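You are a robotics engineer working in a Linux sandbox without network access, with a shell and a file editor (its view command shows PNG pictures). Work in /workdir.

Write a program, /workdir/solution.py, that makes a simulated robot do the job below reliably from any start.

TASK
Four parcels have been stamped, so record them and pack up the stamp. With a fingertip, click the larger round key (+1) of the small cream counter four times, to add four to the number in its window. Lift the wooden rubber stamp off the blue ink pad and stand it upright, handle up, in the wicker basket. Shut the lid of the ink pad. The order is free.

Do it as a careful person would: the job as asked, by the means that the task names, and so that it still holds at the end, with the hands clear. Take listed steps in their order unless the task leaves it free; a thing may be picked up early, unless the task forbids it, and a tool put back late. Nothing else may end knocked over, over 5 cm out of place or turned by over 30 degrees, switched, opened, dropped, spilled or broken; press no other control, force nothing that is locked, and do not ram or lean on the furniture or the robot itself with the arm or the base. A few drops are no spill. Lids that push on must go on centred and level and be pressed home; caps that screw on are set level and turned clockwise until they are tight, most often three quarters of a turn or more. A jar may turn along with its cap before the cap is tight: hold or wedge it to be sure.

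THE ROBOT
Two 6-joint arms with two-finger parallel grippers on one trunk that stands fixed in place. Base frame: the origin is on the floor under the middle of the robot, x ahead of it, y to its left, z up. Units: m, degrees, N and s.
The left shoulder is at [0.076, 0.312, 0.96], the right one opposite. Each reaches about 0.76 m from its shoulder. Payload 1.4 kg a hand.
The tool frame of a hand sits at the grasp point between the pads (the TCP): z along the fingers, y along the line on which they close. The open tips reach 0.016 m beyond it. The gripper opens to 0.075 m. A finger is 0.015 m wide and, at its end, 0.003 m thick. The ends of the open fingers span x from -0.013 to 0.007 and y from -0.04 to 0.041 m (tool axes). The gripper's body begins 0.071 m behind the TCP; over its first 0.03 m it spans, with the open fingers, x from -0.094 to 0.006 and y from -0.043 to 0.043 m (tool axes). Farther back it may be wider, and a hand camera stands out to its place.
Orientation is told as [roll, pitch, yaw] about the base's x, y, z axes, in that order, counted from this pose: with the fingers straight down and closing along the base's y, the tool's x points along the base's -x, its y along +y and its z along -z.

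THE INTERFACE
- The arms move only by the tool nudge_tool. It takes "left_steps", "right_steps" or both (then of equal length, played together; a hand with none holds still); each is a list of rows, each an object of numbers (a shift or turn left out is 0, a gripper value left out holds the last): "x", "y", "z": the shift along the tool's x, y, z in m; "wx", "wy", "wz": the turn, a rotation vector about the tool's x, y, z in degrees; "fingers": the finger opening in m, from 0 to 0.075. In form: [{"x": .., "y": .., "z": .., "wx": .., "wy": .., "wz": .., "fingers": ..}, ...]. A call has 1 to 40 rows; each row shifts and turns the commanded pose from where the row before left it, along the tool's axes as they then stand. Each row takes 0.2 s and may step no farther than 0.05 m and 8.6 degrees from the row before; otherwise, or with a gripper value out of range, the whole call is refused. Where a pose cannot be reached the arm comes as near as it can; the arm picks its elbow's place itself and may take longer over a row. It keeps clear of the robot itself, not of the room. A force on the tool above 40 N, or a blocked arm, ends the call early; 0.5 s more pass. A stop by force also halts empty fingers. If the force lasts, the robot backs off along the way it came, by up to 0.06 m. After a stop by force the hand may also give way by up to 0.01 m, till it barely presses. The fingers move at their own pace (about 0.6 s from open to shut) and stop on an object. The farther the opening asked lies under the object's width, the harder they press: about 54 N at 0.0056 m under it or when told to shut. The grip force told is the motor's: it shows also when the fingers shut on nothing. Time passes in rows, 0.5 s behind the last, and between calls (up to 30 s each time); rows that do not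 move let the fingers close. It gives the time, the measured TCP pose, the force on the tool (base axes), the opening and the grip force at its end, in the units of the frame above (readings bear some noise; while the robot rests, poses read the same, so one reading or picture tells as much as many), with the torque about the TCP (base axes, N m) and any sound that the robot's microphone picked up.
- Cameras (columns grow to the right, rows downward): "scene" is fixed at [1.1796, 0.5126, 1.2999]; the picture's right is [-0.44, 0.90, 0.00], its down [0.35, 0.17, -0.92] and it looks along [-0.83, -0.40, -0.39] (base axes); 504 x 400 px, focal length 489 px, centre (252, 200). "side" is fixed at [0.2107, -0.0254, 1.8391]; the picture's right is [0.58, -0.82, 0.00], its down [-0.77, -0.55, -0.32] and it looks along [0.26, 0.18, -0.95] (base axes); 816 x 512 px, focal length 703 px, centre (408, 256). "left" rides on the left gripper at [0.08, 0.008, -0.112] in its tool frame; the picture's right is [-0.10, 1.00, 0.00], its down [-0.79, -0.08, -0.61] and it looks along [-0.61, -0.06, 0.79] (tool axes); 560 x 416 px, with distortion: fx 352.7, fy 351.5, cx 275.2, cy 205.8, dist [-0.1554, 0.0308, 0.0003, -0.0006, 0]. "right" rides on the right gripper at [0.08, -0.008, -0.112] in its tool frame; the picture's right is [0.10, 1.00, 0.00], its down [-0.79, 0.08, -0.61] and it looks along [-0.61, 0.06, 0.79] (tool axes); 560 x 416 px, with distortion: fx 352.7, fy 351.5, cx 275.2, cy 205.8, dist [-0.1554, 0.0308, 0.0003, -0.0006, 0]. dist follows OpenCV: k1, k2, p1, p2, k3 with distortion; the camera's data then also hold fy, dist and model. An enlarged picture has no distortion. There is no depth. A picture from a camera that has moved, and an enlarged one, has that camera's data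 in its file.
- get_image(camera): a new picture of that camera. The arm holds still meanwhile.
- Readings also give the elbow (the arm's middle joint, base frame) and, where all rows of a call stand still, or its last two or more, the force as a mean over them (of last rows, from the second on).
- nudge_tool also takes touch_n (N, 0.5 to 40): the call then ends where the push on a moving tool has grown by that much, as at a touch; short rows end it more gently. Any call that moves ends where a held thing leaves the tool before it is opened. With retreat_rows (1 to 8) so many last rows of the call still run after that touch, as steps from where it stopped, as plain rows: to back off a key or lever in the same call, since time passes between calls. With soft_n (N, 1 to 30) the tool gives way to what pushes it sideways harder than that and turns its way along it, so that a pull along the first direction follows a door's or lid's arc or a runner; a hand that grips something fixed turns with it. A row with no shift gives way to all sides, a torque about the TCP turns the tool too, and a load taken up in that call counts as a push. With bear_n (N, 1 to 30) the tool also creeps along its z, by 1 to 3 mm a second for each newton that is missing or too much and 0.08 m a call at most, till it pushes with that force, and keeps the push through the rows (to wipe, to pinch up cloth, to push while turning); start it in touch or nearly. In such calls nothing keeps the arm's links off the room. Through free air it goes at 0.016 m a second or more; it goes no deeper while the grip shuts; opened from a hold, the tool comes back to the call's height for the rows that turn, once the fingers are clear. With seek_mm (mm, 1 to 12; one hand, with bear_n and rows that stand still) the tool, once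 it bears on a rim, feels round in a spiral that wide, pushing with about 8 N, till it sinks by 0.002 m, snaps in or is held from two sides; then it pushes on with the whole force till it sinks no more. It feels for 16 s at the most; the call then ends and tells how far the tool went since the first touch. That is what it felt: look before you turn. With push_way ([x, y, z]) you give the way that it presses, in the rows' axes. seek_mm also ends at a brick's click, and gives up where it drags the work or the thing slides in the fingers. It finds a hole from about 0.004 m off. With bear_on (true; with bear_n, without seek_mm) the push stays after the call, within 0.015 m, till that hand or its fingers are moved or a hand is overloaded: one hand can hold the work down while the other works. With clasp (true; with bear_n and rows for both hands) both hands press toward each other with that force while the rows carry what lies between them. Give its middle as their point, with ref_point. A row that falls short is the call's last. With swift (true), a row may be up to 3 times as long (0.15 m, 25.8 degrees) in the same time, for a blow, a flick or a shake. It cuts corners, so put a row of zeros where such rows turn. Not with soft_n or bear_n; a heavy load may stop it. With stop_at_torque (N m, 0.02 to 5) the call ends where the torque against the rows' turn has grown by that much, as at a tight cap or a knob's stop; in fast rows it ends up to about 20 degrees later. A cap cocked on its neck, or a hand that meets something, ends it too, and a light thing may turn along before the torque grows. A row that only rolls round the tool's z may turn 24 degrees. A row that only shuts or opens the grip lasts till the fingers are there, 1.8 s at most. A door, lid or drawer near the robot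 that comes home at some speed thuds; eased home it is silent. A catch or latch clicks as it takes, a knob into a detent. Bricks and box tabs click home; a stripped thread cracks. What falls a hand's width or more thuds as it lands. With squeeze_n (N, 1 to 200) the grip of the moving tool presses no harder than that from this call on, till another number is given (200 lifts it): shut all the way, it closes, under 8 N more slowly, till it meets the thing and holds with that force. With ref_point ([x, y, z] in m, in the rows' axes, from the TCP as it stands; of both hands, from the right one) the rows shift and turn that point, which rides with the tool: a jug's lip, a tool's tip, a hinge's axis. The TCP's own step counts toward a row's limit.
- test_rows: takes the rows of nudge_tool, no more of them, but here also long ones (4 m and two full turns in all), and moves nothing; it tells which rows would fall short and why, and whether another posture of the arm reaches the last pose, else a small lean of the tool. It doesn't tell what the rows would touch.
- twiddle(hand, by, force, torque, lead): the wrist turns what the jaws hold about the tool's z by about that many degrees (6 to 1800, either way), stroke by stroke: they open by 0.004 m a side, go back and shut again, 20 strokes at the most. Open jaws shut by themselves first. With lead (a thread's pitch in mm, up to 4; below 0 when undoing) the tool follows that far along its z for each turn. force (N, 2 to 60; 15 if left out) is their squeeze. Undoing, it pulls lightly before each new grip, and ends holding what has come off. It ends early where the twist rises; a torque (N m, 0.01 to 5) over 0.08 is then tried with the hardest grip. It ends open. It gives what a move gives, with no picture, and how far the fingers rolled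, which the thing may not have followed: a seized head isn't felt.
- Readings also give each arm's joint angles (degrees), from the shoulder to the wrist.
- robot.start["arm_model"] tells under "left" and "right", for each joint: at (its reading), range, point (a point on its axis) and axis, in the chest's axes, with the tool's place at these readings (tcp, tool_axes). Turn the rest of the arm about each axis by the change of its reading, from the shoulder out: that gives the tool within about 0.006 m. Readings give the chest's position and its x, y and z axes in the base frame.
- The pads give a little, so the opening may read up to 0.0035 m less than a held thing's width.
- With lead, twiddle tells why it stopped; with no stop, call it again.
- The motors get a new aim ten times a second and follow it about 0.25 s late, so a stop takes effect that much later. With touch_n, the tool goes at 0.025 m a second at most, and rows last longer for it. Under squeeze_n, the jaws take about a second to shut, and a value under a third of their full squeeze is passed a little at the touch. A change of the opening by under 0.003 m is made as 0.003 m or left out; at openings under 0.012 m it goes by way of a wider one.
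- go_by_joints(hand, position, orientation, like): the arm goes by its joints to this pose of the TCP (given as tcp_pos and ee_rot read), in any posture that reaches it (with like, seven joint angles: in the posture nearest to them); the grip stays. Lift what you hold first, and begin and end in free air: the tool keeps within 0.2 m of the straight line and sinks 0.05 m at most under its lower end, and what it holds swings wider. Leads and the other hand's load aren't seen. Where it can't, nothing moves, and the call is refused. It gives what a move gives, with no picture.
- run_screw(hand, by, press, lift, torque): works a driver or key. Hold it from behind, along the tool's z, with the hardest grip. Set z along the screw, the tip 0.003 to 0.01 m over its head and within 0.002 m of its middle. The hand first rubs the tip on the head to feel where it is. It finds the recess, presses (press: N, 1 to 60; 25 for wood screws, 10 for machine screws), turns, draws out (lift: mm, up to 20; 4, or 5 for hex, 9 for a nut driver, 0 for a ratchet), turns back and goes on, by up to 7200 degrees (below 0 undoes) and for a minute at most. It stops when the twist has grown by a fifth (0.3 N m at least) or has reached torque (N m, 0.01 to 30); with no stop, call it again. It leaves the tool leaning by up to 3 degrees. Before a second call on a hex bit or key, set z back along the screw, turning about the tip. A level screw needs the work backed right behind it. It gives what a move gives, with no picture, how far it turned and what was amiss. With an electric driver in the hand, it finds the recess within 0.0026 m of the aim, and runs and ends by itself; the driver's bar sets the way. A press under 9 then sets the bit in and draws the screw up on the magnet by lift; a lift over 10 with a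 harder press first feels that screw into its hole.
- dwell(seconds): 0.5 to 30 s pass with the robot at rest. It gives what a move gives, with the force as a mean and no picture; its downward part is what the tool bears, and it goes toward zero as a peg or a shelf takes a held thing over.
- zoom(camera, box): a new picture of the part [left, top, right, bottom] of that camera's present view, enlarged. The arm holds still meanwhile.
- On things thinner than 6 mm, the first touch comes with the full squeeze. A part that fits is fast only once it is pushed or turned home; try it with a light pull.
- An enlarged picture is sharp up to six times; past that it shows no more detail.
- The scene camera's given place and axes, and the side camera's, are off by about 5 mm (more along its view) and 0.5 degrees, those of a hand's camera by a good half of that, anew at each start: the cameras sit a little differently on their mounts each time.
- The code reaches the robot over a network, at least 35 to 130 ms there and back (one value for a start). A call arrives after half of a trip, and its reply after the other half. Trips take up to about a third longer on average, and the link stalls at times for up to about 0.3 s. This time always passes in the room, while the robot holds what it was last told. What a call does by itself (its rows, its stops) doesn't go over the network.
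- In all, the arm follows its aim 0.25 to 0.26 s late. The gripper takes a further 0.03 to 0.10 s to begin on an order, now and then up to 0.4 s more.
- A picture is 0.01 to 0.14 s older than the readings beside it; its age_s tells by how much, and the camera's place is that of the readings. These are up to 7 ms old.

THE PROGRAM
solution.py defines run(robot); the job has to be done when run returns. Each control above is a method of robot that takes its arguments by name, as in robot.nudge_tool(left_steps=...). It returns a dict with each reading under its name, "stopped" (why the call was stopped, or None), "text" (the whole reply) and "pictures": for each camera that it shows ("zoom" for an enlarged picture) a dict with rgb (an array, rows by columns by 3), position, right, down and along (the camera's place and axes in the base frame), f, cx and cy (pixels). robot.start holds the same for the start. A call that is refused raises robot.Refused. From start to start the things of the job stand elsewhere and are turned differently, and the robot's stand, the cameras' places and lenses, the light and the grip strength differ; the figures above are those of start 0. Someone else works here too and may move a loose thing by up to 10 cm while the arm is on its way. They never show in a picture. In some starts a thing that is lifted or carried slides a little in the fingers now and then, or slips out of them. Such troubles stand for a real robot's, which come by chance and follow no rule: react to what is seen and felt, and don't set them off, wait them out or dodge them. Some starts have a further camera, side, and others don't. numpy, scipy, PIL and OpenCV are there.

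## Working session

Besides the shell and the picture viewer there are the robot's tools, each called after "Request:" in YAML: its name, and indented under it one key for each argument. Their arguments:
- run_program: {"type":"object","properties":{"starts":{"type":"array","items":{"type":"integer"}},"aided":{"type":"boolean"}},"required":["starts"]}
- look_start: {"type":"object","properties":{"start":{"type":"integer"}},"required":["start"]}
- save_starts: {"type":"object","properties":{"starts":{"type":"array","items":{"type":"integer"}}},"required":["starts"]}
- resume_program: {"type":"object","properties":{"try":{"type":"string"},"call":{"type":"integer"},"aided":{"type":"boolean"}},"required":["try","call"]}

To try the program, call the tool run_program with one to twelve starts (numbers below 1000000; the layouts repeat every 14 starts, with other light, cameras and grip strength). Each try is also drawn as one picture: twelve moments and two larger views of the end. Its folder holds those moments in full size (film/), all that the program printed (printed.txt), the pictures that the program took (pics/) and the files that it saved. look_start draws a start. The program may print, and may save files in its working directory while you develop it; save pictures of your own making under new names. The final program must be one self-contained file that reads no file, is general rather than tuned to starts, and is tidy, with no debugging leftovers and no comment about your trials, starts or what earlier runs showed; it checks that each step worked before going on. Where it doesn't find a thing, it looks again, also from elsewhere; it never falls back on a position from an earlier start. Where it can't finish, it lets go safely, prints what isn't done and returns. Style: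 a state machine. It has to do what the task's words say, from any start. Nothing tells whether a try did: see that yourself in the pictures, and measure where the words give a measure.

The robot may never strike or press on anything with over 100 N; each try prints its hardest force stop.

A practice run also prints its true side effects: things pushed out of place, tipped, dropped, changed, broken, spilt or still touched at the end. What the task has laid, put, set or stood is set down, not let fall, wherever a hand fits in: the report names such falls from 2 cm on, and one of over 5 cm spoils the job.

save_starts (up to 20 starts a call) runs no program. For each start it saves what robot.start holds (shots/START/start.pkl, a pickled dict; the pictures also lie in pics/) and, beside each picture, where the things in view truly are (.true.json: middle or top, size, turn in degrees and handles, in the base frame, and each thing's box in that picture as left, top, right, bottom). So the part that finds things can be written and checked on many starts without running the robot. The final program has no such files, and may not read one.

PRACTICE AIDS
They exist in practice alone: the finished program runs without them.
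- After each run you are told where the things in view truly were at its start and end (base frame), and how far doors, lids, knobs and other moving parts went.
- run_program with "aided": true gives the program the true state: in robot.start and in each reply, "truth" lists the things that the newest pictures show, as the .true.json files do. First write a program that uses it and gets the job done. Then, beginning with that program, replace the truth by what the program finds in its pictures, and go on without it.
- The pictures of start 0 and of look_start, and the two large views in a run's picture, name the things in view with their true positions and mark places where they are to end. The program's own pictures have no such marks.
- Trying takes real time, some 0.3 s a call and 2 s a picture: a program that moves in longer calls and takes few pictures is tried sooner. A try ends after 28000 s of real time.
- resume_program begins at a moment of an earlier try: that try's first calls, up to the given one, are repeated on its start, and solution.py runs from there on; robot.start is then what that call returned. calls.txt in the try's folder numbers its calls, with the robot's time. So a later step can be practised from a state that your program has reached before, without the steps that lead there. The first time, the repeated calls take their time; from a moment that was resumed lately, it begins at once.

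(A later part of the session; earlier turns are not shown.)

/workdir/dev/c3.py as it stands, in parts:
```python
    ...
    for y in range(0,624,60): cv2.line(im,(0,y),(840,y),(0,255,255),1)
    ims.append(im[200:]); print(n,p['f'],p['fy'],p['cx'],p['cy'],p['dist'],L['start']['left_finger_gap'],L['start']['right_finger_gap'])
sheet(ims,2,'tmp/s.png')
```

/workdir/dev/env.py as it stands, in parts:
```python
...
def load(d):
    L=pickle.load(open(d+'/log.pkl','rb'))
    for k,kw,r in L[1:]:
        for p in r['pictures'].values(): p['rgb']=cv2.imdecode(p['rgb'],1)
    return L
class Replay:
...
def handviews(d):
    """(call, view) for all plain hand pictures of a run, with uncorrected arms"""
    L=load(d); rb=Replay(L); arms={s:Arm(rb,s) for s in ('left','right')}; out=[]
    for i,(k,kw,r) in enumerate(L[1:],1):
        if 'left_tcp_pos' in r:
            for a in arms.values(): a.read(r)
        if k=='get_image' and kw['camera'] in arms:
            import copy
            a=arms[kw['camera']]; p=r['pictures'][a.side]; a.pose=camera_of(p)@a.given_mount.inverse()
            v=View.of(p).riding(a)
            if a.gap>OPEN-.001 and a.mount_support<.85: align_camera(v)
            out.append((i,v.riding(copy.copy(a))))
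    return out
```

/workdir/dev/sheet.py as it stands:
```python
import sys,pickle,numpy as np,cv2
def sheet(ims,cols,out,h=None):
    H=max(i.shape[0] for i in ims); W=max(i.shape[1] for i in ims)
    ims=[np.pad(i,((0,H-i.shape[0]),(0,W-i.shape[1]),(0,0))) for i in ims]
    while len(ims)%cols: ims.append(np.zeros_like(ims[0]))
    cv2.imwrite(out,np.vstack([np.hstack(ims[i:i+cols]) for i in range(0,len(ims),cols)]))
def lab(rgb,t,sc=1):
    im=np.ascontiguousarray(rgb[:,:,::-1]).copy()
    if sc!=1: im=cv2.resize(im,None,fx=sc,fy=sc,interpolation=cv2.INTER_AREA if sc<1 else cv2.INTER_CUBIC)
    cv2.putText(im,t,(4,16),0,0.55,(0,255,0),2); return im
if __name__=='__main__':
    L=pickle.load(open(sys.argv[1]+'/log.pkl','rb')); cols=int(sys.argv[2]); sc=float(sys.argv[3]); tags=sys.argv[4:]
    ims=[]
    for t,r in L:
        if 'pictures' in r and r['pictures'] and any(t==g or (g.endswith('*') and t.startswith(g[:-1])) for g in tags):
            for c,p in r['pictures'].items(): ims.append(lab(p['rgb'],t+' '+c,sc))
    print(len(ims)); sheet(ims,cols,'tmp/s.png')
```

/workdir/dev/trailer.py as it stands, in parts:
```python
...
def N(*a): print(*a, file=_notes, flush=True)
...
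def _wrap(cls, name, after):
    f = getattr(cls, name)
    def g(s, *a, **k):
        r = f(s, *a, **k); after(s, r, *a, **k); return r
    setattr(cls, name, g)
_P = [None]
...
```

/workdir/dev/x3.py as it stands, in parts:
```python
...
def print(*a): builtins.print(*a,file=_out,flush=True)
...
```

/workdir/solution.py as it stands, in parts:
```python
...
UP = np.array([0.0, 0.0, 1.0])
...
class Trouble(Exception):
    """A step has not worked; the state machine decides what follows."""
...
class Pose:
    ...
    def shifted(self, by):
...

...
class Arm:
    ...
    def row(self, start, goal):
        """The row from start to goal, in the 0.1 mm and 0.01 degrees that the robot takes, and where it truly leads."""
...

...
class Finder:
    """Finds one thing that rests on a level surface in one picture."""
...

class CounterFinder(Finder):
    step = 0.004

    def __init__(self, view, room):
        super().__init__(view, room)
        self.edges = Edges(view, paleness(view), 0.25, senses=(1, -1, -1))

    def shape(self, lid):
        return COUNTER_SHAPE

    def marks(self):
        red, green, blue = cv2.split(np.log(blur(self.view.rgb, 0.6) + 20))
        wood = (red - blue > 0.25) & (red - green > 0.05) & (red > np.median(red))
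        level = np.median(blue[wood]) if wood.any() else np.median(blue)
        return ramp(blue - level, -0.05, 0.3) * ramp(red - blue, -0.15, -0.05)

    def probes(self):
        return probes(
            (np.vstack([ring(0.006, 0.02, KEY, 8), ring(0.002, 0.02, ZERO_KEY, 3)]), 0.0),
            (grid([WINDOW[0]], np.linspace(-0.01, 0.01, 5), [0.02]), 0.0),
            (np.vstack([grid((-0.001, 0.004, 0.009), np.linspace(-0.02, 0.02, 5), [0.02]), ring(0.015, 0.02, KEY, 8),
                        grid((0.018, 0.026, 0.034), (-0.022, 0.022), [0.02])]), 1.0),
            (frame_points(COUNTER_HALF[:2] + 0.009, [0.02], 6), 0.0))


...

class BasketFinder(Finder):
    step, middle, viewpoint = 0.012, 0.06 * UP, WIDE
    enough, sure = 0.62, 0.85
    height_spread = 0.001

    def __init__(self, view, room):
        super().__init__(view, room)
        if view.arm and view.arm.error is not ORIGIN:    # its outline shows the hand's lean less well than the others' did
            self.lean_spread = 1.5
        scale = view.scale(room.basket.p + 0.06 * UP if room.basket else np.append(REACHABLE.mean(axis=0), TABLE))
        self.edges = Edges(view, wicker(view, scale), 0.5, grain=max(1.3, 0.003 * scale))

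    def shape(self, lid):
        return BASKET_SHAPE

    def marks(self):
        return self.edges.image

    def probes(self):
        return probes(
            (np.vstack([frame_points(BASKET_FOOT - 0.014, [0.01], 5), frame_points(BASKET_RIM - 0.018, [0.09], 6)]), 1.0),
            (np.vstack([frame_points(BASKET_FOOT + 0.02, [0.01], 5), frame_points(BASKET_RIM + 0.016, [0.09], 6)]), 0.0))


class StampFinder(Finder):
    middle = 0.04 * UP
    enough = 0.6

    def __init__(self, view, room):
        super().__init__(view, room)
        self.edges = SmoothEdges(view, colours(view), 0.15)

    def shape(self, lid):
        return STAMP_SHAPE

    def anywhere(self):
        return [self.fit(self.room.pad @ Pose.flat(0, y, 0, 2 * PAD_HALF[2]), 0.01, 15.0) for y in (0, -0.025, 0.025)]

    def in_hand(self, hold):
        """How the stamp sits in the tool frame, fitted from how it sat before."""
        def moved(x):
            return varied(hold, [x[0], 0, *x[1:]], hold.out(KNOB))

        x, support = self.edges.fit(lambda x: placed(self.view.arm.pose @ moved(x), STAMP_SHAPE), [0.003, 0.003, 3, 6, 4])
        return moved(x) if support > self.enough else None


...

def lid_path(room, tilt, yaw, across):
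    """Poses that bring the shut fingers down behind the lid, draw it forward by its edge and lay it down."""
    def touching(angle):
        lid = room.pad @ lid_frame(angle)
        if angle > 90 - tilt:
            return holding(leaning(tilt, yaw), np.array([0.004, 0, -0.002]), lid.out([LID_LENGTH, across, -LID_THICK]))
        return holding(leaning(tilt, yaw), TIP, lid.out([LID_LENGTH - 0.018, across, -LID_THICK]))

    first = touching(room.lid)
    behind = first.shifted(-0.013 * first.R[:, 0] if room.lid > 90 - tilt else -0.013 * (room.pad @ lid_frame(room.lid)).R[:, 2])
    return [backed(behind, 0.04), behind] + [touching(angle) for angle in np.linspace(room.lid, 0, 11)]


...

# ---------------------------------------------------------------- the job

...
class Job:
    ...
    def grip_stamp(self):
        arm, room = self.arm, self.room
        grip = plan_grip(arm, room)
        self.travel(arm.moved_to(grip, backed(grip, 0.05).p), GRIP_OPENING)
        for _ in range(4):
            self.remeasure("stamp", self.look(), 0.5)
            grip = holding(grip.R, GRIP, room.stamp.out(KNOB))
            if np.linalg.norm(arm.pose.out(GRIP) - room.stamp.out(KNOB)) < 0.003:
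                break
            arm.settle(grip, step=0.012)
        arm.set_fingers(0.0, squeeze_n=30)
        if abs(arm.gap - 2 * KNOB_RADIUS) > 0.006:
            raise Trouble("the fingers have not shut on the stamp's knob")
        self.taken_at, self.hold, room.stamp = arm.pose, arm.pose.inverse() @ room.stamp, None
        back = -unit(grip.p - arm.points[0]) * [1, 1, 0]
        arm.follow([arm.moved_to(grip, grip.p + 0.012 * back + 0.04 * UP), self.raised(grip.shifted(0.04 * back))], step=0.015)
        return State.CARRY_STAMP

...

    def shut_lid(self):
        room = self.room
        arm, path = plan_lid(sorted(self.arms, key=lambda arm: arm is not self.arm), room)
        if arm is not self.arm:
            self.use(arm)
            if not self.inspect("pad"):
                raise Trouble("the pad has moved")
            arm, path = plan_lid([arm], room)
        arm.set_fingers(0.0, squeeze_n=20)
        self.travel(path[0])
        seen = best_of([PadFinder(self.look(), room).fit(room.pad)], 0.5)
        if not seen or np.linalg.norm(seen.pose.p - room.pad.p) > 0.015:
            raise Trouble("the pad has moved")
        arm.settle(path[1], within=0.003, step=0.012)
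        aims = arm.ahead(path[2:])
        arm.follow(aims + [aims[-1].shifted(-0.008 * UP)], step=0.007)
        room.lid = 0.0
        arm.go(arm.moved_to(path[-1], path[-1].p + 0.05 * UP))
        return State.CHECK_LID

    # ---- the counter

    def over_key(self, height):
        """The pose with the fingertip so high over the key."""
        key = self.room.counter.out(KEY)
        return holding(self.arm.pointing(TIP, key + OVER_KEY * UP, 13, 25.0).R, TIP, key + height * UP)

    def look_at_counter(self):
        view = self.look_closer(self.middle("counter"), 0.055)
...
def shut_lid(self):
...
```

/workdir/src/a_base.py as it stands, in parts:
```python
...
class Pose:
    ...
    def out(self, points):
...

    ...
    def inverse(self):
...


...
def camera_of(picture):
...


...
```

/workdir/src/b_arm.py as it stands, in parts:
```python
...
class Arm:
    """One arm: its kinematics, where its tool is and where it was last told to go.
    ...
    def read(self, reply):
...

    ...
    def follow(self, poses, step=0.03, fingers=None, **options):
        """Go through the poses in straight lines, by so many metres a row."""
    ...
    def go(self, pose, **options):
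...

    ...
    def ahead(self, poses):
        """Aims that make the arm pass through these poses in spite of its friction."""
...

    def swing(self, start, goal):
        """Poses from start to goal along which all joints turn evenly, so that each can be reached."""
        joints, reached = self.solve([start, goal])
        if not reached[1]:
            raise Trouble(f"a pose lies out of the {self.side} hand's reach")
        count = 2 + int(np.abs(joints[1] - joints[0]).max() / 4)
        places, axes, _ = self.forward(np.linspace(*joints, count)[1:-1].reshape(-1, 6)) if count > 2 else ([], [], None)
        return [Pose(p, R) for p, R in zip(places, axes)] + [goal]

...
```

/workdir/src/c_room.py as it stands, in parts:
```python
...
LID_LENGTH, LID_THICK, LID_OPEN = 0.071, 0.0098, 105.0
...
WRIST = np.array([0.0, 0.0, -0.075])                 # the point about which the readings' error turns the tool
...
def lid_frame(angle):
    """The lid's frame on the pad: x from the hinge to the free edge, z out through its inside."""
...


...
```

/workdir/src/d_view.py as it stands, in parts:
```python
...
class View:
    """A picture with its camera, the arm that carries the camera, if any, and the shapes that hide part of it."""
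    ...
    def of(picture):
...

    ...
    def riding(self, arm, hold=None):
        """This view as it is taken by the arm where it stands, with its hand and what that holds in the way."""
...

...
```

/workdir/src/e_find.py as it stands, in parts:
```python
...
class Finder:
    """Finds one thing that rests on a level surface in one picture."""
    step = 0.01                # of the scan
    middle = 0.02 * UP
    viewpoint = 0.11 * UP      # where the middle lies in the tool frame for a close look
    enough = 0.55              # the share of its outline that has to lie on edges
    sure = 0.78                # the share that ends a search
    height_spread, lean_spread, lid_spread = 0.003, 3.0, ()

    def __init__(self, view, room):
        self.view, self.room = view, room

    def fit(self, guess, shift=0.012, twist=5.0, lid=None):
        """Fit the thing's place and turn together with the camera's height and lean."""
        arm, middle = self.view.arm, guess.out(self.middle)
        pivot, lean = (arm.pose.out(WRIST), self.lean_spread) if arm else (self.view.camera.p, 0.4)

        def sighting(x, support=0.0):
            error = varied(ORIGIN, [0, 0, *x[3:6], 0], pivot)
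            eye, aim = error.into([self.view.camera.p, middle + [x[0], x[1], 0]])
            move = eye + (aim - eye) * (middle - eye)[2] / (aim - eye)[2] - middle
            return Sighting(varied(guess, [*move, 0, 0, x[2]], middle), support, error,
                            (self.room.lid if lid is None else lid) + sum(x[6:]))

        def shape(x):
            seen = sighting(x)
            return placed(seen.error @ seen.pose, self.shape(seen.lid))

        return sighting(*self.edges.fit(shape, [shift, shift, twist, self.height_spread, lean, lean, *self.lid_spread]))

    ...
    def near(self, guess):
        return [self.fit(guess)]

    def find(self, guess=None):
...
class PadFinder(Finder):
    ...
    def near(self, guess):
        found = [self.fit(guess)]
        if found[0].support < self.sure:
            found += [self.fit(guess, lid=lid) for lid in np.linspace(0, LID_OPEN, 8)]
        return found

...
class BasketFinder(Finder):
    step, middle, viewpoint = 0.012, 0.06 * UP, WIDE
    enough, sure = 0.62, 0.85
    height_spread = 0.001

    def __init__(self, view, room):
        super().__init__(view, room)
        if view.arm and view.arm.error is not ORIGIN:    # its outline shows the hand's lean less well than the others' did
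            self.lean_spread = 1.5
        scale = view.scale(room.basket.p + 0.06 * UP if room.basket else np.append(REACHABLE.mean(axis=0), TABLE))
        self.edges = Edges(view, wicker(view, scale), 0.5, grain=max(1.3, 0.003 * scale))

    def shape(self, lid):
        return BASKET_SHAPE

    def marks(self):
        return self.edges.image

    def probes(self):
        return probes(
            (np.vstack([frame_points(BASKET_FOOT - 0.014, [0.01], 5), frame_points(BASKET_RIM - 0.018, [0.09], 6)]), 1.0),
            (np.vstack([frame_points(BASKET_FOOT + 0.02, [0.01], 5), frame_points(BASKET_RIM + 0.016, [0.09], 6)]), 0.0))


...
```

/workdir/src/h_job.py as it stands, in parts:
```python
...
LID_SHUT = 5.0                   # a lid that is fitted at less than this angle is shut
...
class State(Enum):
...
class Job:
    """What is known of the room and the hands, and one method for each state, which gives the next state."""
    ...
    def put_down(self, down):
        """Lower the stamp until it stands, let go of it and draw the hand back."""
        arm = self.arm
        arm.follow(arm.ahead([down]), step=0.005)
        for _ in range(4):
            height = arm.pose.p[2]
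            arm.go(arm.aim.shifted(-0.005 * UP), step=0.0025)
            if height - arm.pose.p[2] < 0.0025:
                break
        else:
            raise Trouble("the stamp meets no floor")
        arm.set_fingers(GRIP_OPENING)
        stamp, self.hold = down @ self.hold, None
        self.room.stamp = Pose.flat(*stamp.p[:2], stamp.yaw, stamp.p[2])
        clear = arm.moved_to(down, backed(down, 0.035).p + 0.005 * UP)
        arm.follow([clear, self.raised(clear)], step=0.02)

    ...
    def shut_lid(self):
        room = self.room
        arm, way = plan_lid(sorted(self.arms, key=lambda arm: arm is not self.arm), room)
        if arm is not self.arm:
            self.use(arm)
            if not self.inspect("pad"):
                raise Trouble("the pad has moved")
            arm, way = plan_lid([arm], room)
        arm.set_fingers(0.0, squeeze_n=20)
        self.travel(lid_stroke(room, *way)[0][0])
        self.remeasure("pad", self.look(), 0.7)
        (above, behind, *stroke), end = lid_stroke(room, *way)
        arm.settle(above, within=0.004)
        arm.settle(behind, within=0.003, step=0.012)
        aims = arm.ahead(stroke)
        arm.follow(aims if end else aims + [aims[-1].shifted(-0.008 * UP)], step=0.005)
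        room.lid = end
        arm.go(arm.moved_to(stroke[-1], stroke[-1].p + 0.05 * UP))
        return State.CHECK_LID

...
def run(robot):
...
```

View /workdir/tmp/s.png

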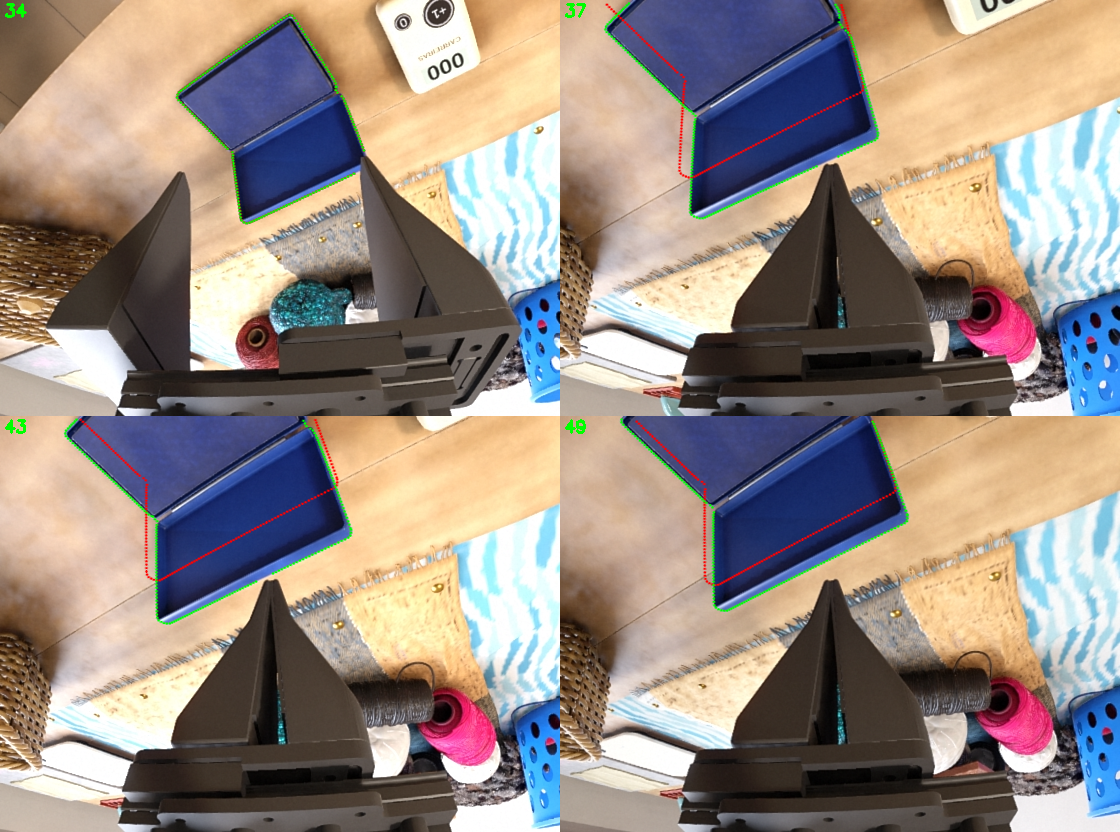

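```bash
cd /workdir && cat > dev/l5.py <<'E'
exec(open('dev/env.py').read())
def one(d):
    L=load(d); rb=Replay(L); J=[]
    def sl(s): J.append(s); raise SystemExit
    Job.shut_lid=sl
    try: run(rb)
    except SystemExit: pass
    job=J[0]; room=job.room; out=[]
    c=next(i for i in range(rb.n+1,len(L)) if L[i][0]=='get_image' and L[i-1][2][L[i][1]['camera']+'_finger_gap']<.003 and L[i-1][2][L[i][1]['camera']+'_tcp_pos'][2]<.92)
    side=L[c][1]['camera']; arm=[a for a in job.arms if a.side==side][0]
    j0=arm.joints
    arm.read(L[c-1][2]); p=L[c][2]['pictures'][side]; arm.pose=camera_of(p)@arm.given_mount.inverse()@arm.error
    v=View.of(p).riding(arm)
    for hs in (.003,.008):
        f=PadFinder(v,room); f.height_spread=hs; r=f.fit(room.pad)
        edge=(room.pad@lid_frame(room.lid)).out([LID_LENGTH,0,-LID_THICK]); e2=(r.error@r.pose@lid_frame(r.lid)).out([LID_LENGTH,0,-LID_THICK])
        out.append(f'{d[-3:]} {side[0]} {job.arm.side[0]} {c-rb.n} hs {hs} sup {r.support:.2f} edge moved {(e2-edge)*1000} lean {Rotation.from_matrix(r.error.R).as_rotvec(degrees=True)} h {(r.error.out(arm.pose.out(WRIST))-arm.pose.out(WRIST))[2]*1000:.1f} j {j0[1:4]} -> {arm.joints[1:4]}')
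    return out
with Pool(2) as p: R=sum(p.map(one,sorted(glob.glob('runs/020_*'))),[])
print('\n'.join(R))
E
export OMP_NUM_THREADS=1 OPENBLAS_NUM_THREADS=1; python3 dev/l5.py
```

```text
200 l l 3 hs 0.003 sup 0.99 edge moved [ 0.97 -1.33  2.42] lean [-0.06  0.16  0.  ] h 2.2 j [44.1 49.8 70.8] -> [55.1 40.7 61.7]
200 l l 3 hs 0.008 sup 0.99 edge moved [ 0.24 -1.02  3.41] lean [0.65 0.21 0.  ] h 3.8 j [44.1 49.8 70.8] -> [55.1 40.7 61.7]
201 l l 3 hs 0.003 sup 0.96 edge moved [3.27 2.32 2.79] lean [-0.26 -0.81  0.  ] h 2.5 j [35.5 64.7 64.6] -> [58.7 34.6 68.2]
201 l l 3 hs 0.008 sup 0.97 edge moved [2.74 2.51 3.62] lean [ 0.01 -1.1   0.  ] h 3.5 j [35.5 64.7 64.6] -> [58.7 34.6 68.2]
202 r r 3 hs 0.003 sup 0.99 edge moved [ 1.27 -1.06  0.4 ] lean [0.06 0.99 0.  ] h 0.6 j [39.1 61.6 69.3] -> [57.3 38.2 66.8]
202 r r 3 hs 0.008 sup 0.99 edge moved [ 1.23 -1.06  0.46] lean [-0.01  0.99  0.  ] h 0.7 j [39.1 61.6 69.3] -> [57.3 38.2 66.8]
203 r r 3 hs 0.003 sup 0.98 edge moved [0.96 0.74 0.57] lean [0.67 0.93 0.  ] h 0.6 j [30.1 73.3 60.4] -> [59.2 33.  70.6]
203 r r 3 hs 0.008 sup 0.98 edge moved [0.92 0.75 0.64] lean [0.6  0.95 0.  ] h 0.7 j [30.1 73.3 60.4] -> [59.2 33.  70.6]
204 r r 3 hs 0.003 sup 0.98 edge moved [ 2.97 -1.73  0.77] lean [0.47 0.64 0.  ] h 1.2 j [27.4 78.6 57.6] -> [54.6 42.  64.4]
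204 r r 3 hs 0.008 sup 0.98 edge moved [ 2.91 -1.71  0.86] lean [0.36 0.62 0.  ] h 1.4 j [27.4 78.6 57.6] -> [54.6 42.  64.4]
205 r r 3 hs 0.003 sup 0.99 edge moved [ 3.94 -1.75  2.14] lean [0.5  1.33 0.  ] h 1.9 j [47.7 43.8 70.2] -> [56.5 40.2 54. ]
205 r r 3 hs 0.008 sup 0.99 edge moved [ 3.41 -2.01  2.75] lean [0.1 1.5 0. ] h 2.9 j [47.7 43.8 70.2] -> [56.5 40.2 54. ]
206 l l 3 hs 0.003 sup 0.65 edge moved [25.91 -4.66  4.22] lean [-3.92  1.05  0.  ] h 4.5 j [36.2 63.6 65.2] -> [57.7 36.1 65.2]
206 l l 3 hs 0.008 sup 0.97 edge moved [14.31 -1.66 17.41] lean [-1.01 -2.81  0.  ] h 15.7 j [36.2 63.6 65.2] -> [57.7 36.1 65.2]
207 l l 3 hs 0.003 sup 0.95 edge moved [ 3.31  5.47 -0.89] lean [0.33 0.46 0.  ] h 0.1 j [45.8 48.  69.1] -> [55.2 45.5 47.2]
207 l l 3 hs 0.008 sup 0.95 edge moved [ 3.23  5.46 -0.84] lean [0.42 0.45 0.  ] h 0.2 j [45.8 48.  69.1] -> [55.2 45.5 47.2]
```

```bash
cd /workdir && cat > dev/l6.py <<'E'
exec(open('dev/env.py').read())
def one(d):
    L=load(d); rb=Replay(L); out=[]
    def sl(s):
        c=next(i for i in range(rb.n+1,len(L)) if L[i][0]=='get_image' and L[i][1]['camera']=='left' and L[i-1][2]['left_finger_gap']>-1 and L[i+1][1].get('squeeze_n') and L[i+3][0]=='zoom')
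        c0=c
        while 'left_tcp_pos' not in L[c0][2]: c0-=1
        raise SystemExit
    n0=Finder.near
    def near(s,guess):
        r=n0(s,guess); row=[]
        for hs in (.006,.009):
            s.height_spread=hs; q=s.fit(guess); del s.height_spread
            a=(r[0].error@r[0].pose).out(s.middle); b=(q.error@q.pose).out(s.middle)
            row.append((q.support-r[0].support,np.linalg.norm(a-b)*1000))
        w=s.view.arm.pose.out(WRIST)
        out.append((type(s).__name__,d[-3:],rb.n,r[0].support,(q.error.out(w)-w)[2]*1000,*np.ravel(row))); return r
    Finder.near=near
    exec(open('tmp/old_lid.py').read(),globals()); 
    try: run(rb)
    except Exception as e: print(d,repr(e))
    Finder.near=n0
    return out
with Pool(2) as p: R=sum(p.map(one,sorted(glob.glob('runs/020_*'))),[])
for n in ('StampFinder','CounterFinder','BasketFinder'):
    A=np.array([r[3:] for r in R if r[0]==n]); print(n,len(A),'mean',A.mean(0),'max',np.abs(A).max(0))
    for r in R:
        if r[0]==n and (abs(r[4])>4 or abs(r[5])>.04 or abs(r[7])>.04 or r[8]>2.5): print('  ',r[1:3],np.array(r[3:]))
E
python3 - <<'E'
s=open('/workdir/solution.py').read()
i=s.index('def lid_path'); j=s.index('# ---------------------------------------------------------------- the job')
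k=s.index('    def shut_lid(self):'); l=s.index('    # ---- the counter')
import textwrap
open('/workdir/tmp/old_lid.py','w').write(s[i:j]+textwrap.dedent(s[k:l])+'\nJob.shut_lid=shut_lid\n')
E
export OMP_NUM_THREADS=1 OPENBLAS_NUM_THREADS=1; time python3 dev/l6.py
```

```text
Done.
Done.
Done.
CHECK_LID: the pad is nowhere to be seen
CHECK_LID: the pad is nowhere to be seen
CHECK_LID: the pad is nowhere to be seen
CHECK_LID: the pad is nowhere to be seen
CHECK_LID: the pad is nowhere to be seen
CHECK_LID: the pad is nowhere to be seen
runs/020_start207 KeyError('right')
Done.
Done.
Done.
SHUT_LID: the pad has moved
SHUT_LID: the pad has moved
Done.
StampFinder 24 mean [ 0.87 -0.89  0.    0.44  0.01  0.59] max [0.98 3.91 0.05 2.49 0.09 2.94]
   ('203', 33) [ 0.74 -3.78  0.01  2.49  0.01  2.94]
   ('204', 36) [ 0.88  2.71 -0.04  1.02 -0.04  1.44]
   ('206', 31) [ 0.79 -3.91  0.05  1.75  0.09  2.47]
CounterFinder 79 mean [ 0.9   0.11  0.    0.09 -0.    0.22] max [0.98 4.17 0.14 2.02 0.21 5.97]
   ('201', 55) [0.64 3.51 0.14 2.02 0.14 2.64]
   ('204', 49) [ 0.75 -4.17  0.01  0.55 -0.21  5.97]
BasketFinder 32 mean [ 0.88 -0.09  0.02  1.48  0.03  1.94] max [ 0.98  8.64  0.39 10.75  0.39 11.7 ]
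   ('202', 20) [0.95 4.68 0.01 2.87 0.03 4.21]
   ('202', 22) [ 0.85  3.99 -0.01  3.12  0.01  4.05]
   ('204', 23) [0.85 6.54 0.15 5.8  0.15 7.29]
   ('204', 25) [ 0.61  8.64  0.39 10.75  0.39 11.7 ]
   ('205', 8) [ 0.89 -5.62  0.03  2.26  0.03  3.57]
   ('205', 10) [ 0.81 -4.34  0.03  1.75  0.05  2.82]
   ('206', 10) [ 0.97 -4.23 -0.01  1.94 -0.01  2.69]
   ('206', 20) [0.86 3.44 0.04 3.07 0.03 3.73]
real	1m56.586s
user	2m59.636s
sys	0m5.793s
```

```bash
cd /workdir && cat > dev/l7.py <<'E'
import pickle,glob,sys,numpy as np
for d in sorted(glob.glob(sys.argv[1])):
    L=pickle.load(open(d+'/log.pkl','rb'))
    for i,(k,kw,r) in enumerate(L):
        if k!='nudge_tool': continue
        side='left' if 'left_steps' in kw else 'right'; rows=kw[side+'_steps']
        if len(rows)==1 and rows[0].get('fingers')==.058 and i>15:
            zs=[(L[j][2][side+'_tcp_pos'][2]*1000,len(L[j][1][side+'_steps']),L[j][2][side+'_contact_force'][2]) for j in range(i-5,i+1) if L[j][0]=='nudge_tool' and side+'_steps' in L[j][1]]
            print(d[-3:],i,' '.join('%.1f(%d,%.0fN)'%z for z in zs))
E
python3 dev/l7.py 'runs/020_*'; grep -h "hold knob" runs/020_*/notes.txt | head -30
```

```text
200 32 913.5(5,-2N) 858.9(3,2N) 839.2(5,1N) 838.6(3,4N) 835.7(1,2N)
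201 29 918.7(5,2N) 864.1(3,2N) 844.5(4,1N) 842.1(3,5N) 841.6(1,2N)
202 28 914.3(5,2N) 854.9(3,2N) 837.4(3,1N) 837.2(3,3N) 837.4(1,1N)
203 30 916.1(5,3N) 861.0(3,1N) 842.0(4,0N) 841.7(3,2N) 841.0(1,2N)
204 33 859.0(1,1N) 865.2(1,0N) 846.1(6,1N) 845.9(3,3N) 845.4(1,1N)
205 30 914.4(5,1N) 867.7(3,1N) 848.6(5,2N) 847.1(3,5N) 848.0(1,0N)
206 28 911.6(5,2N) 856.1(3,1N) 836.0(5,3N) 835.1(3,4N) 833.2(1,2N)
207 35 859.5(1,-2N) 842.2(9,1N) 838.7(3,2N) 838.6(3,5N) 839.0(1,0N)
  24 hold knob [-4.9  0.5 -3.1] axis [-19.3   1.  -53.9] gap 0.0297 sups []
  26 hold knob [-4.9  0.5 -2.8] axis [-19.7   0.9 -53.8] gap 0.0297 sups []
  29 hold knob [-5.3  0.5 -2.9] axis [-19.7   1.  -53.8] gap 0.0297 sups []
  21 hold knob [-4.7  1.8 -2.1] axis [-12.5   1.7 -55.9] gap 0.0302 sups []
  23 hold knob [-5.3  1.8 -1.9] axis [-13.6   1.3 -55.6] gap 0.0302 sups []
  26 hold knob [-5.   1.8 -1.3] axis [-13.2   0.9 -55.8] gap 0.0302 sups []
  20 hold knob [-5.2  0.5 -4.3] axis [-14.9   0.7 -55.3] gap 0.0294 sups []
  22 hold knob [-4.7  0.5 -5.1] axis [-14.4   0.9 -55.4] gap 0.0294 sups []
  25 hold knob [-5.4  0.5 -4.6] axis [-14.1  -1.4 -55.5] gap 0.0294 sups []
  22 hold knob [-3.4  1.9 -6.3] axis [-13.1   1.4 -55.8] gap 0.0297 sups []
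  24 hold knob [-2.7  1.9 -7.3] axis [-12.1   1.5 -56. ] gap 0.0297 sups []
  27 hold knob [-5.   1.9 -7.2] axis [ -6.1   2.4 -56.9] gap 0.0297 sups []
  23 hold knob [-4.  -2.4 -3.5] axis [-12.6  -0.9 -55.9] gap 0.0296 sups []
  25 hold knob [-3.4 -2.4 -4.2] axis [-12.1  -0.9 -56. ] gap 0.0296 sups []
  30 hold knob [-3.5 -2.4 -4.3] axis [-12.6  -1.1 -55.9] gap 0.0296 sups []
  22 hold knob [-3.4  0.  -0.7] axis [-14.9   0.  -55.3] gap 0.03 sups []
  24 hold knob [-3.8  0.  -0.4] axis [-15.3   0.3 -55.2] gap 0.03 sups []
  27 hold knob [-3.9  0.  -0.6] axis [-15.3   0.2 -55.2] gap 0.03 sups []
  20 hold knob [-2.7  1.9 -9.4] axis [-23.3   2.3 -52.3] gap 0.0292 sups []
  22 hold knob [-3.1  1.9 -9. ] axis [-23.7   2.4 -52.1] gap 0.0292 sups []
  25 hold knob [ -2.6   1.9 -10.1] axis [-23.3   2.1 -52.3] gap 0.0292 sups []
  24 hold knob [-5.3 -0.8 -7.1] axis [-29.2   0.4 -49.3] gap 0.0293 sups []
  26 hold knob [-5.8 -0.8 -5.8] axis [-29.6   0.4 -49. ] gap 0.0293 sups []
  31 hold knob [-5.8 -0.8 -5.8] axis [-29.6   0.4 -49. ] gap 0.0293 sups []
```

```bash
cd /workdir && python3 - <<'E'
s=open('src/b_arm.py').read()
s=s.replace('''    def swing(self, start, goal):''','''    def bear_down(self):
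        """Go down in short steps until something bears the tool."""
        for _ in range(7):
            height = self.pose.p[2]
            self.go(self.aim.shifted(-0.005 * UP), step=0.0025)
            if height - self.pose.p[2] < 0.002:
                return
        raise Trouble(f"the {self.side} hand meets nothing beneath it")

    def swing(self, start, goal):''')
open('src/b_arm.py','w').write(s)

s=open('src/h_job.py').read()
s=s.replace('''        arm.follow(arm.ahead([down]), step=0.005)
        for _ in range(4):
            height = arm.pose.p[2]
            arm.go(arm.aim.shifted(-0.005 * UP), step=0.0025)
            if height - arm.pose.p[2] < 0.0025:
                break
        else:
            raise Trouble("the stamp meets no floor")
''','''        arm.follow(arm.ahead([down.shifted(0.004 * UP)]), step=0.004)
        arm.bear_down()
''')
s=s.replace('''        aims = arm.ahead(stroke)
        arm.follow(aims if end else aims + [aims[-1].shifted(-0.008 * UP)], step=0.005)
        room.lid = end
''','''        arm.follow(arm.ahead(stroke), step=0.005)
        room.lid = end
        if end < LID_SHUT:
            arm.go(arm.aim.shifted(-0.005 * UP), step=0.0025)
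            arm.bear_down()
''')
open('src/h_job.py','w').write(s)

s=open('src/e_find.py').read()
s=s.replace("height_spread, lean_spread, lid_spread = 0.003, 3.0, ()","height_spread, lean_spread, lid_spread = 0.004, 3.0, ()")
s=s.replace("def fit(self, guess, shift=0.012, twist=5.0, lid=None):","def fit(self, guess, shift=0.012, twist=5.0, lid=None, play=1.0):")
s=s.replace("[shift, shift, twist, self.height_spread, lean, lean, *self.lid_spread]","[shift, shift, twist, play * self.height_spread, lean, lean, *self.lid_spread]")
s=s.replace('''        return [self.fit(guess)]
''','''        """The fit near the guess, and one that allows for more play in the arm if that is clearly better."""
        tight, loose = self.fit(guess), self.fit(guess, play=3.0)
        return [loose if loose.support > tight.support + 0.05 else tight]
''')
s=s.replace('''        found = [self.fit(guess)]
        if found[0].support < self.sure:''','''        found = super().near(guess)
        if found[0].support < self.sure:''')
s=s.replace("    height_spread = 0.001\n","    height_spread = 0.0015\n")
open('src/e_find.py','w').write(s)
E
cat > dev/spy_mode.py <<'E'

def _spy(job, tag, *names):
    r = job.robot.get_image(camera='scene'); T = _P[0].T
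    N('   SPY', tag, _P[0].n, *['%s %s tilt %s now %s |' % (n, (np.array(T[n]['centre']) * 1000).round(1).tolist(), T[n].get('tilt'), T[n].get('now')) for n in names if n in T])
_bd = Arm.bear_down; _J = []
def _bear(s):
    job = _J[0]; names = ('rubber stamp',) if job.hold is not None else ('lid of the ink pad', 'ink pad')
    job.robot.get_image(camera=s.side); _spy(job, 'before bear', *names); z = s.pose.p[2]; n = _P[0].n
    _bd(s); N('   bear', _P[0].n - n, 'steps %.1f' % ((z - s.pose.p[2]) * 1000)); job.robot.get_image(camera=s.side); _spy(job, 'after bear', *names)
Arm.bear_down = _bear
_wrap(Job, 'survey', lambda s, r: _J.append(s))
_wrap(Job, 'check_stamp', lambda s, r: _spy(s, 'checked', 'rubber stamp'))
_wrap(Job, 'check_lid', lambda s, r: _spy(s, 'lid', 'lid of the ink pad', 'ink pad'))
_pl = plan_lid
def plan_lid(arms, room):
    r = _pl(arms, room); N('   plan', r[0].side, np.array(r[1]) * [1, 1, 1000]); return r
Job.find_counter = lambda s: State.PARK
E
cat src/*.py dev/trailer.py dev/spy_mode.py > solution.py; python3 -c "import ast;ast.parse(open('solution.py').read())"
```

```text
(no output)
```

Request:
run_program:
  starts: [207,206,0,12,3,1]
  aided: true

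```text
start 207: the program ran to its end; ended at 108 s after 83 calls; force stops 0; side effects: none; picture: runs/022_start207/film.png
truly, at the start (base frame, m): row key of the counter middle [0.542, 0.158, 0.8], slid to -0.0 (shut 0.0, open 0.002); rubber stamp middle [0.53, 0.053, 0.831], turned -90.0 degrees; work basket top [0.628, -0.212, 0.788], turned -80.0 degrees; lid of the ink pad middle [0.581, 0.053, 0.822], turned to 105.1 degrees (shut 0.0, open 180.0); ink pad middle [0.53, 0.053, 0.786], turned -90.0 degrees; zero key of the counter middle [0.536, 0.134, 0.8], slid to -0.0 (shut 0.0, open 0.002); work basket middle [0.628, -0.212, 0.83], turned -80.0 degrees; row counter middle [0.56, 0.15, 0.79], turned -90.0 degrees
truly, at the end (base frame, m): row key of the counter middle [0.542, 0.158, 0.8], slid to -0.0 (shut 0.0, open 0.002); rubber stamp middle [0.627, -0.215, 0.827], turned -104.0 degrees; work basket top [0.628, -0.212, 0.788], turned -80.0 degrees; lid of the ink pad middle [0.53, 0.053, 0.795], turned to -0.0 degrees (shut 0.0, open 180.0); zero key of the counter middle [0.536, 0.134, 0.8], slid to -0.0 (shut 0.0, open 0.002); row counter middle [0.56, 0.15, 0.79], turned -90.0 degrees; work basket middle [0.628, -0.212, 0.83], turned -80.0 degrees
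truly, parts that move: row key of the counter slides from 0 (shut) to 2 (open) mm: -0 at the start, -0 to -0 on the way, -0 at the end; lid of the ink pad turns from 0 (shut) to 180 (open) degrees: 105.1 at the start, -0 to 105.1 on the way, -0 at the end; zero key of the counter slides from 0 (shut) to 2 (open) mm: -0 at the start, -0 to -0 on the way, -0 at the end
Not done: 0 instead of 4 have been added to the counter.

start 206: the program ran to its end; ended at 107 s after 77 calls; force stops 0; side effects: none; picture: runs/022_start206/film.png
truly, at the start (base frame, m): row key of the counter middle [0.492, 0.208, 0.8], slid to -0.0 (shut 0.0, open 0.002); rubber stamp middle [0.48, 0.068, 0.831], turned -90.0 degrees; work basket top [0.508, -0.299, 0.788], turned 42.0 degrees; lid of the ink pad middle [0.531, 0.068, 0.822], turned to 105.1 degrees (shut 0.0, open 180.0); ink pad middle [0.48, 0.068, 0.786], turned -90.0 degrees; work basket middle [0.508, -0.299, 0.83], turned 42.0 degrees; zero key of the counter middle [0.486, 0.184, 0.8], slid to -0.0 (shut 0.0, open 0.002); row counter middle [0.51, 0.2, 0.79], turned -90.0 degrees
truly, at the end (base frame, m): row key of the counter middle [0.492, 0.208, 0.8], slid to -0.0 (shut 0.0, open 0.002); rubber stamp middle [0.51, -0.3, 0.827], turned -153.0 degrees; work basket top [0.508, -0.299, 0.788], turned 42.0 degrees; lid of the ink pad middle [0.48, 0.068, 0.796], turned to 2.3 degrees (shut 0.0, open 180.0); work basket middle [0.508, -0.299, 0.83], turned 42.0 degrees; zero key of the counter middle [0.486, 0.184, 0.8], slid to -0.0 (shut 0.0, open 0.002); row counter middle [0.51, 0.2, 0.79], turned -90.0 degrees; ink pad middle [0.48, 0.068, 0.786], turned -90.0 degrees
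truly, parts that move: row key of the counter slides from 0 (shut) to 2 (open) mm: -0 at the start, -0 to -0 on the way, -0 at the end; lid of the ink pad turns from 0 (shut) to 180 (open) degrees: 105.1 at the start, 2.3 to 105.1 on the way, 2.3 at the end; zero key of the counter slides from 0 (shut) to 2 (open) mm: -0 at the start, -0 to -0 on the way, -0 at the end; kitchen scale tare button slides from 0 (shut) to 2 (open) mm: -0 at the start, -0 to -0 on the way, -0 at the end
Not done: 0 instead of 4 have been added to the counter.

start 0: the program ran to its end; ended at 127 s after 90 calls; force stops 0; side effects: none; picture: runs/022_start0/film.png
truly, at the start (base frame, m): row key of the counter middle [0.542, 0.208, 0.8], slid to -0.0 (shut 0.0, open 0.002); rubber stamp middle [0.582, 0.03, 0.831], turned -90.0 degrees; work basket top [0.576, -0.178, 0.788], turned 96.0 degrees; lid of the ink pad middle [0.633, 0.03, 0.822], turned to 105.1 degrees (shut 0.0, open 180.0); work basket middle [0.576, -0.178, 0.83], turned 96.0 degrees; ink pad middle [0.582, 0.03, 0.786], turned -90.0 degrees
truly, at the end (base frame, m): row key of the counter middle [0.542, 0.208, 0.8], slid to -0.0 (shut 0.0, open 0.002); rubber stamp middle [0.578, -0.181, 0.827], turned -109.0 degrees; work basket top [0.576, -0.178, 0.788], turned 96.0 degrees; lid of the ink pad middle [0.586, 0.029, 0.795], turned to -0.0 degrees (shut 0.0, open 180.0); zero key of the counter middle [0.536, 0.184, 0.8], slid to -0.0 (shut 0.0, open 0.002); row counter middle [0.56, 0.2, 0.79], turned -90.0 degrees; work basket middle [0.576, -0.178, 0.83], turned 96.0 degrees
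truly, parts that move: row key of the counter slides from 0 (shut) to 2 (open) mm: -0 at the start, -0 to -0 on the way, -0 at the end; lid of the ink pad turns from 0 (shut) to 180 (open) degrees: 105.1 at the start, -0 to 105.1 on the way, -0 at the end; zero key of the counter slides from 0 (shut) to 2 (open) mm: -0 at the start, -0 to -0 on the way, -0 at the end
Not done: 0 instead of 4 have been added to the counter.

start 12: the program ran to its end; ended at 115 s after 81 calls; force stops 0; side effects: none; picture: runs/022_start12/film.png
truly, at the start (base frame, m): row key of the counter middle [0.542, 0.258, 0.8], slid to -0.0 (shut 0.0, open 0.002); rubber stamp middle [0.53, 0.012, 0.831], turned -90.0 degrees; work basket top [0.599, -0.292, 0.788], turned 124.0 degrees; lid of the ink pad middle [0.581, 0.012, 0.822], turned to 105.1 degrees (shut 0.0, open 180.0); ink pad middle [0.53, 0.012, 0.786], turned -90.0 degrees; work basket middle [0.599, -0.292, 0.83], turned 124.0 degrees; zero key of the counter middle [0.536, 0.234, 0.8], slid to -0.0 (shut 0.0, open 0.002); row counter middle [0.56, 0.25, 0.79], turned -90.0 degrees
truly, at the end (base frame, m): row key of the counter middle [0.542, 0.258, 0.8], slid to -0.0 (shut 0.0, open 0.002); rubber stamp middle [0.6, -0.299, 0.827], turned -89.0 degrees; work basket top [0.599, -0.292, 0.788], turned 124.0 degrees; lid of the ink pad middle [0.53, 0.012, 0.795], turned to -0.0 degrees (shut 0.0, open 180.0); zero key of the counter middle [0.536, 0.234, 0.8], slid to -0.0 (shut 0.0, open 0.002); row counter middle [0.56, 0.25, 0.79], turned -90.0 degrees; work basket middle [0.599, -0.292, 0.83], turned 124.0 degrees
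truly, parts that move: row key of the counter slides from 0 (shut) to 2 (open) mm: -0 at the start, -0 to -0 on the way, -0 at the end; lid of the ink pad turns from 0 (shut) to 180 (open) degrees: 105.1 at the start, -0 to 105.1 on the way, -0 at the end; zero key of the counter slides from 0 (shut) to 2 (open) mm: -0 at the start, -0 to -0 on the way, -0 at the end; kitchen scale tare button slides from 0 (shut) to 2 (open) mm: -0 at the start, -0 to -0 on the way, -0 at the end
Not done: 0 instead of 4 have been added to the counter.

start 3: the program ran to its end; ended at 107 s after 75 calls; force stops 0; side effects: none; picture: runs/022_start3/film.png
truly, at the start (base frame, m): row key of the counter middle [0.442, 0.208, 0.8], slid to -0.0 (shut 0.0, open 0.002); rubber stamp middle [0.509, 0.03, 0.831], turned -90.0 degrees; work basket top [0.462, -0.176, 0.788], turned -152.0 degrees; lid of the ink pad middle [0.56, 0.03, 0.822], turned to 105.1 degrees (shut 0.0, open 180.0); work basket middle [0.462, -0.176, 0.83], turned -152.0 degrees; ink pad middle [0.509, 0.03, 0.786], turned -90.0 degrees; zero key of the counter middle [0.436, 0.184, 0.8], slid to -0.0 (shut 0.0, open 0.002); lever of the button press middle [0.643, 0.582, 1.087], turned to -0.0 degrees (shut 0.0, open 62.0); row counter middle [0.46, 0.2, 0.79], turned -90.0 degrees
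truly, at the end (base frame, m): row key of the counter middle [0.442, 0.208, 0.8], slid to -0.0 (shut 0.0, open 0.002); rubber stamp middle [0.468, -0.171, 0.827], turned -139.0 degrees; work basket top [0.462, -0.176, 0.788], turned -152.0 degrees; lid of the ink pad middle [0.509, 0.029, 0.795], turned to -0.0 degrees (shut 0.0, open 180.0); zero key of the counter middle [0.436, 0.184, 0.8], slid to -0.0 (shut 0.0, open 0.002); work basket middle [0.462, -0.176, 0.83], turned -152.0 degrees; row counter middle [0.46, 0.2, 0.79], turned -90.0 degrees; lever of the button press middle [0.643, 0.582, 1.087], turned to -0.0 degrees (shut 0.0, open 62.0)
truly, parts that move: row key of the counter slides from 0 (shut) to 2 (open) mm: -0 at the start, -0 to -0 on the way, -0 at the end; lid of the ink pad turns from 0 (shut) to 180 (open) degrees: 105.1 at the start, -0 to 105.1 on the way, -0 at the end; zero key of the counter slides from 0 (shut) to 2 (open) mm: -0 at the start, -0 to -0 on the way, -0 at the end; lever of the button press turns from 0 (shut) to 62 (open) degrees: -0 at the start, -0 to -0 on the way, -0 at the end; kitchen scale tare button slides from 0 (shut) to 2 (open) mm: -0 at the start, -0 to -0 on the way, -0 at the end
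Not done: 0 instead of 4 have been added to the counter.

start 1: the program ran to its end; ended at 86 s after 69 calls; force stops 0; side effects: none; picture: runs/022_start1/film.png
truly, at the start (base frame, m): row key of the counter middle [0.442, 0.158, 0.8], slid to -0.0 (shut 0.0, open 0.002); rubber stamp middle [0.43, -0.116, 0.831], turned -90.0 degrees; work basket top [0.405, -0.359, 0.788], turned 74.0 degrees; lid of the ink pad middle [0.481, -0.116, 0.822], turned to 105.1 degrees (shut 0.0, open 180.0); work basket middle [0.405, -0.359, 0.83], turned 74.0 degrees; ink pad middle [0.43, -0.116, 0.786], turned -90.0 degrees; zero key of the counter middle [0.436, 0.134, 0.8], slid to -0.0 (shut 0.0, open 0.002); row counter middle [0.46, 0.15, 0.79], turned -90.0 degrees; lever of the button press middle [0.643, 0.532, 1.087], turned to -0.0 degrees (shut 0.0, open 62.0)
truly, at the end (base frame, m): row key of the counter middle [0.442, 0.158, 0.8], slid to -0.0 (shut 0.0, open 0.002); rubber stamp middle [0.4, -0.358, 0.827], turned -125.0 degrees; work basket top [0.405, -0.359, 0.788], turned 74.0 degrees; lid of the ink pad middle [0.429, -0.117, 0.795], turned to -0.0 degrees (shut 0.0, open 180.0); work basket middle [0.405, -0.359, 0.83], turned 74.0 degrees; zero key of the counter middle [0.436, 0.134, 0.8], slid to -0.0 (shut 0.0, open 0.002); row counter middle [0.46, 0.15, 0.79], turned -90.0 degrees; ink pad middle [0.429, -0.117, 0.786], turned -90.0 degrees; lever of the button press middle [0.643, 0.532, 1.087], turned to -0.0 degrees (shut 0.0, open 62.0)
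truly, parts that move: row key of the counter slides from 0 (shut) to 2 (open) mm: -0 at the start, -0 to -0 on the way, -0 at the end; lid of the ink pad turns from 0 (shut) to 180 (open) degrees: 105.1 at the start, -0 to 105.1 on the way, -0 at the end; zero key of the counter slides from 0 (shut) to 2 (open) mm: -0 at the start, -0 to -0 on the way, -0 at the end; lever of the button press turns from 0 (shut) to 62 (open) degrees: -0 at the start, -0 to -0 on the way, -0 at the end; kitchen scale tare button slides from 0 (shut) to 2 (open) mm: -0 at the start, -0 to -0 on the way, -0 at the end
Not done: 0 instead of 4 have been added to the counter.
```

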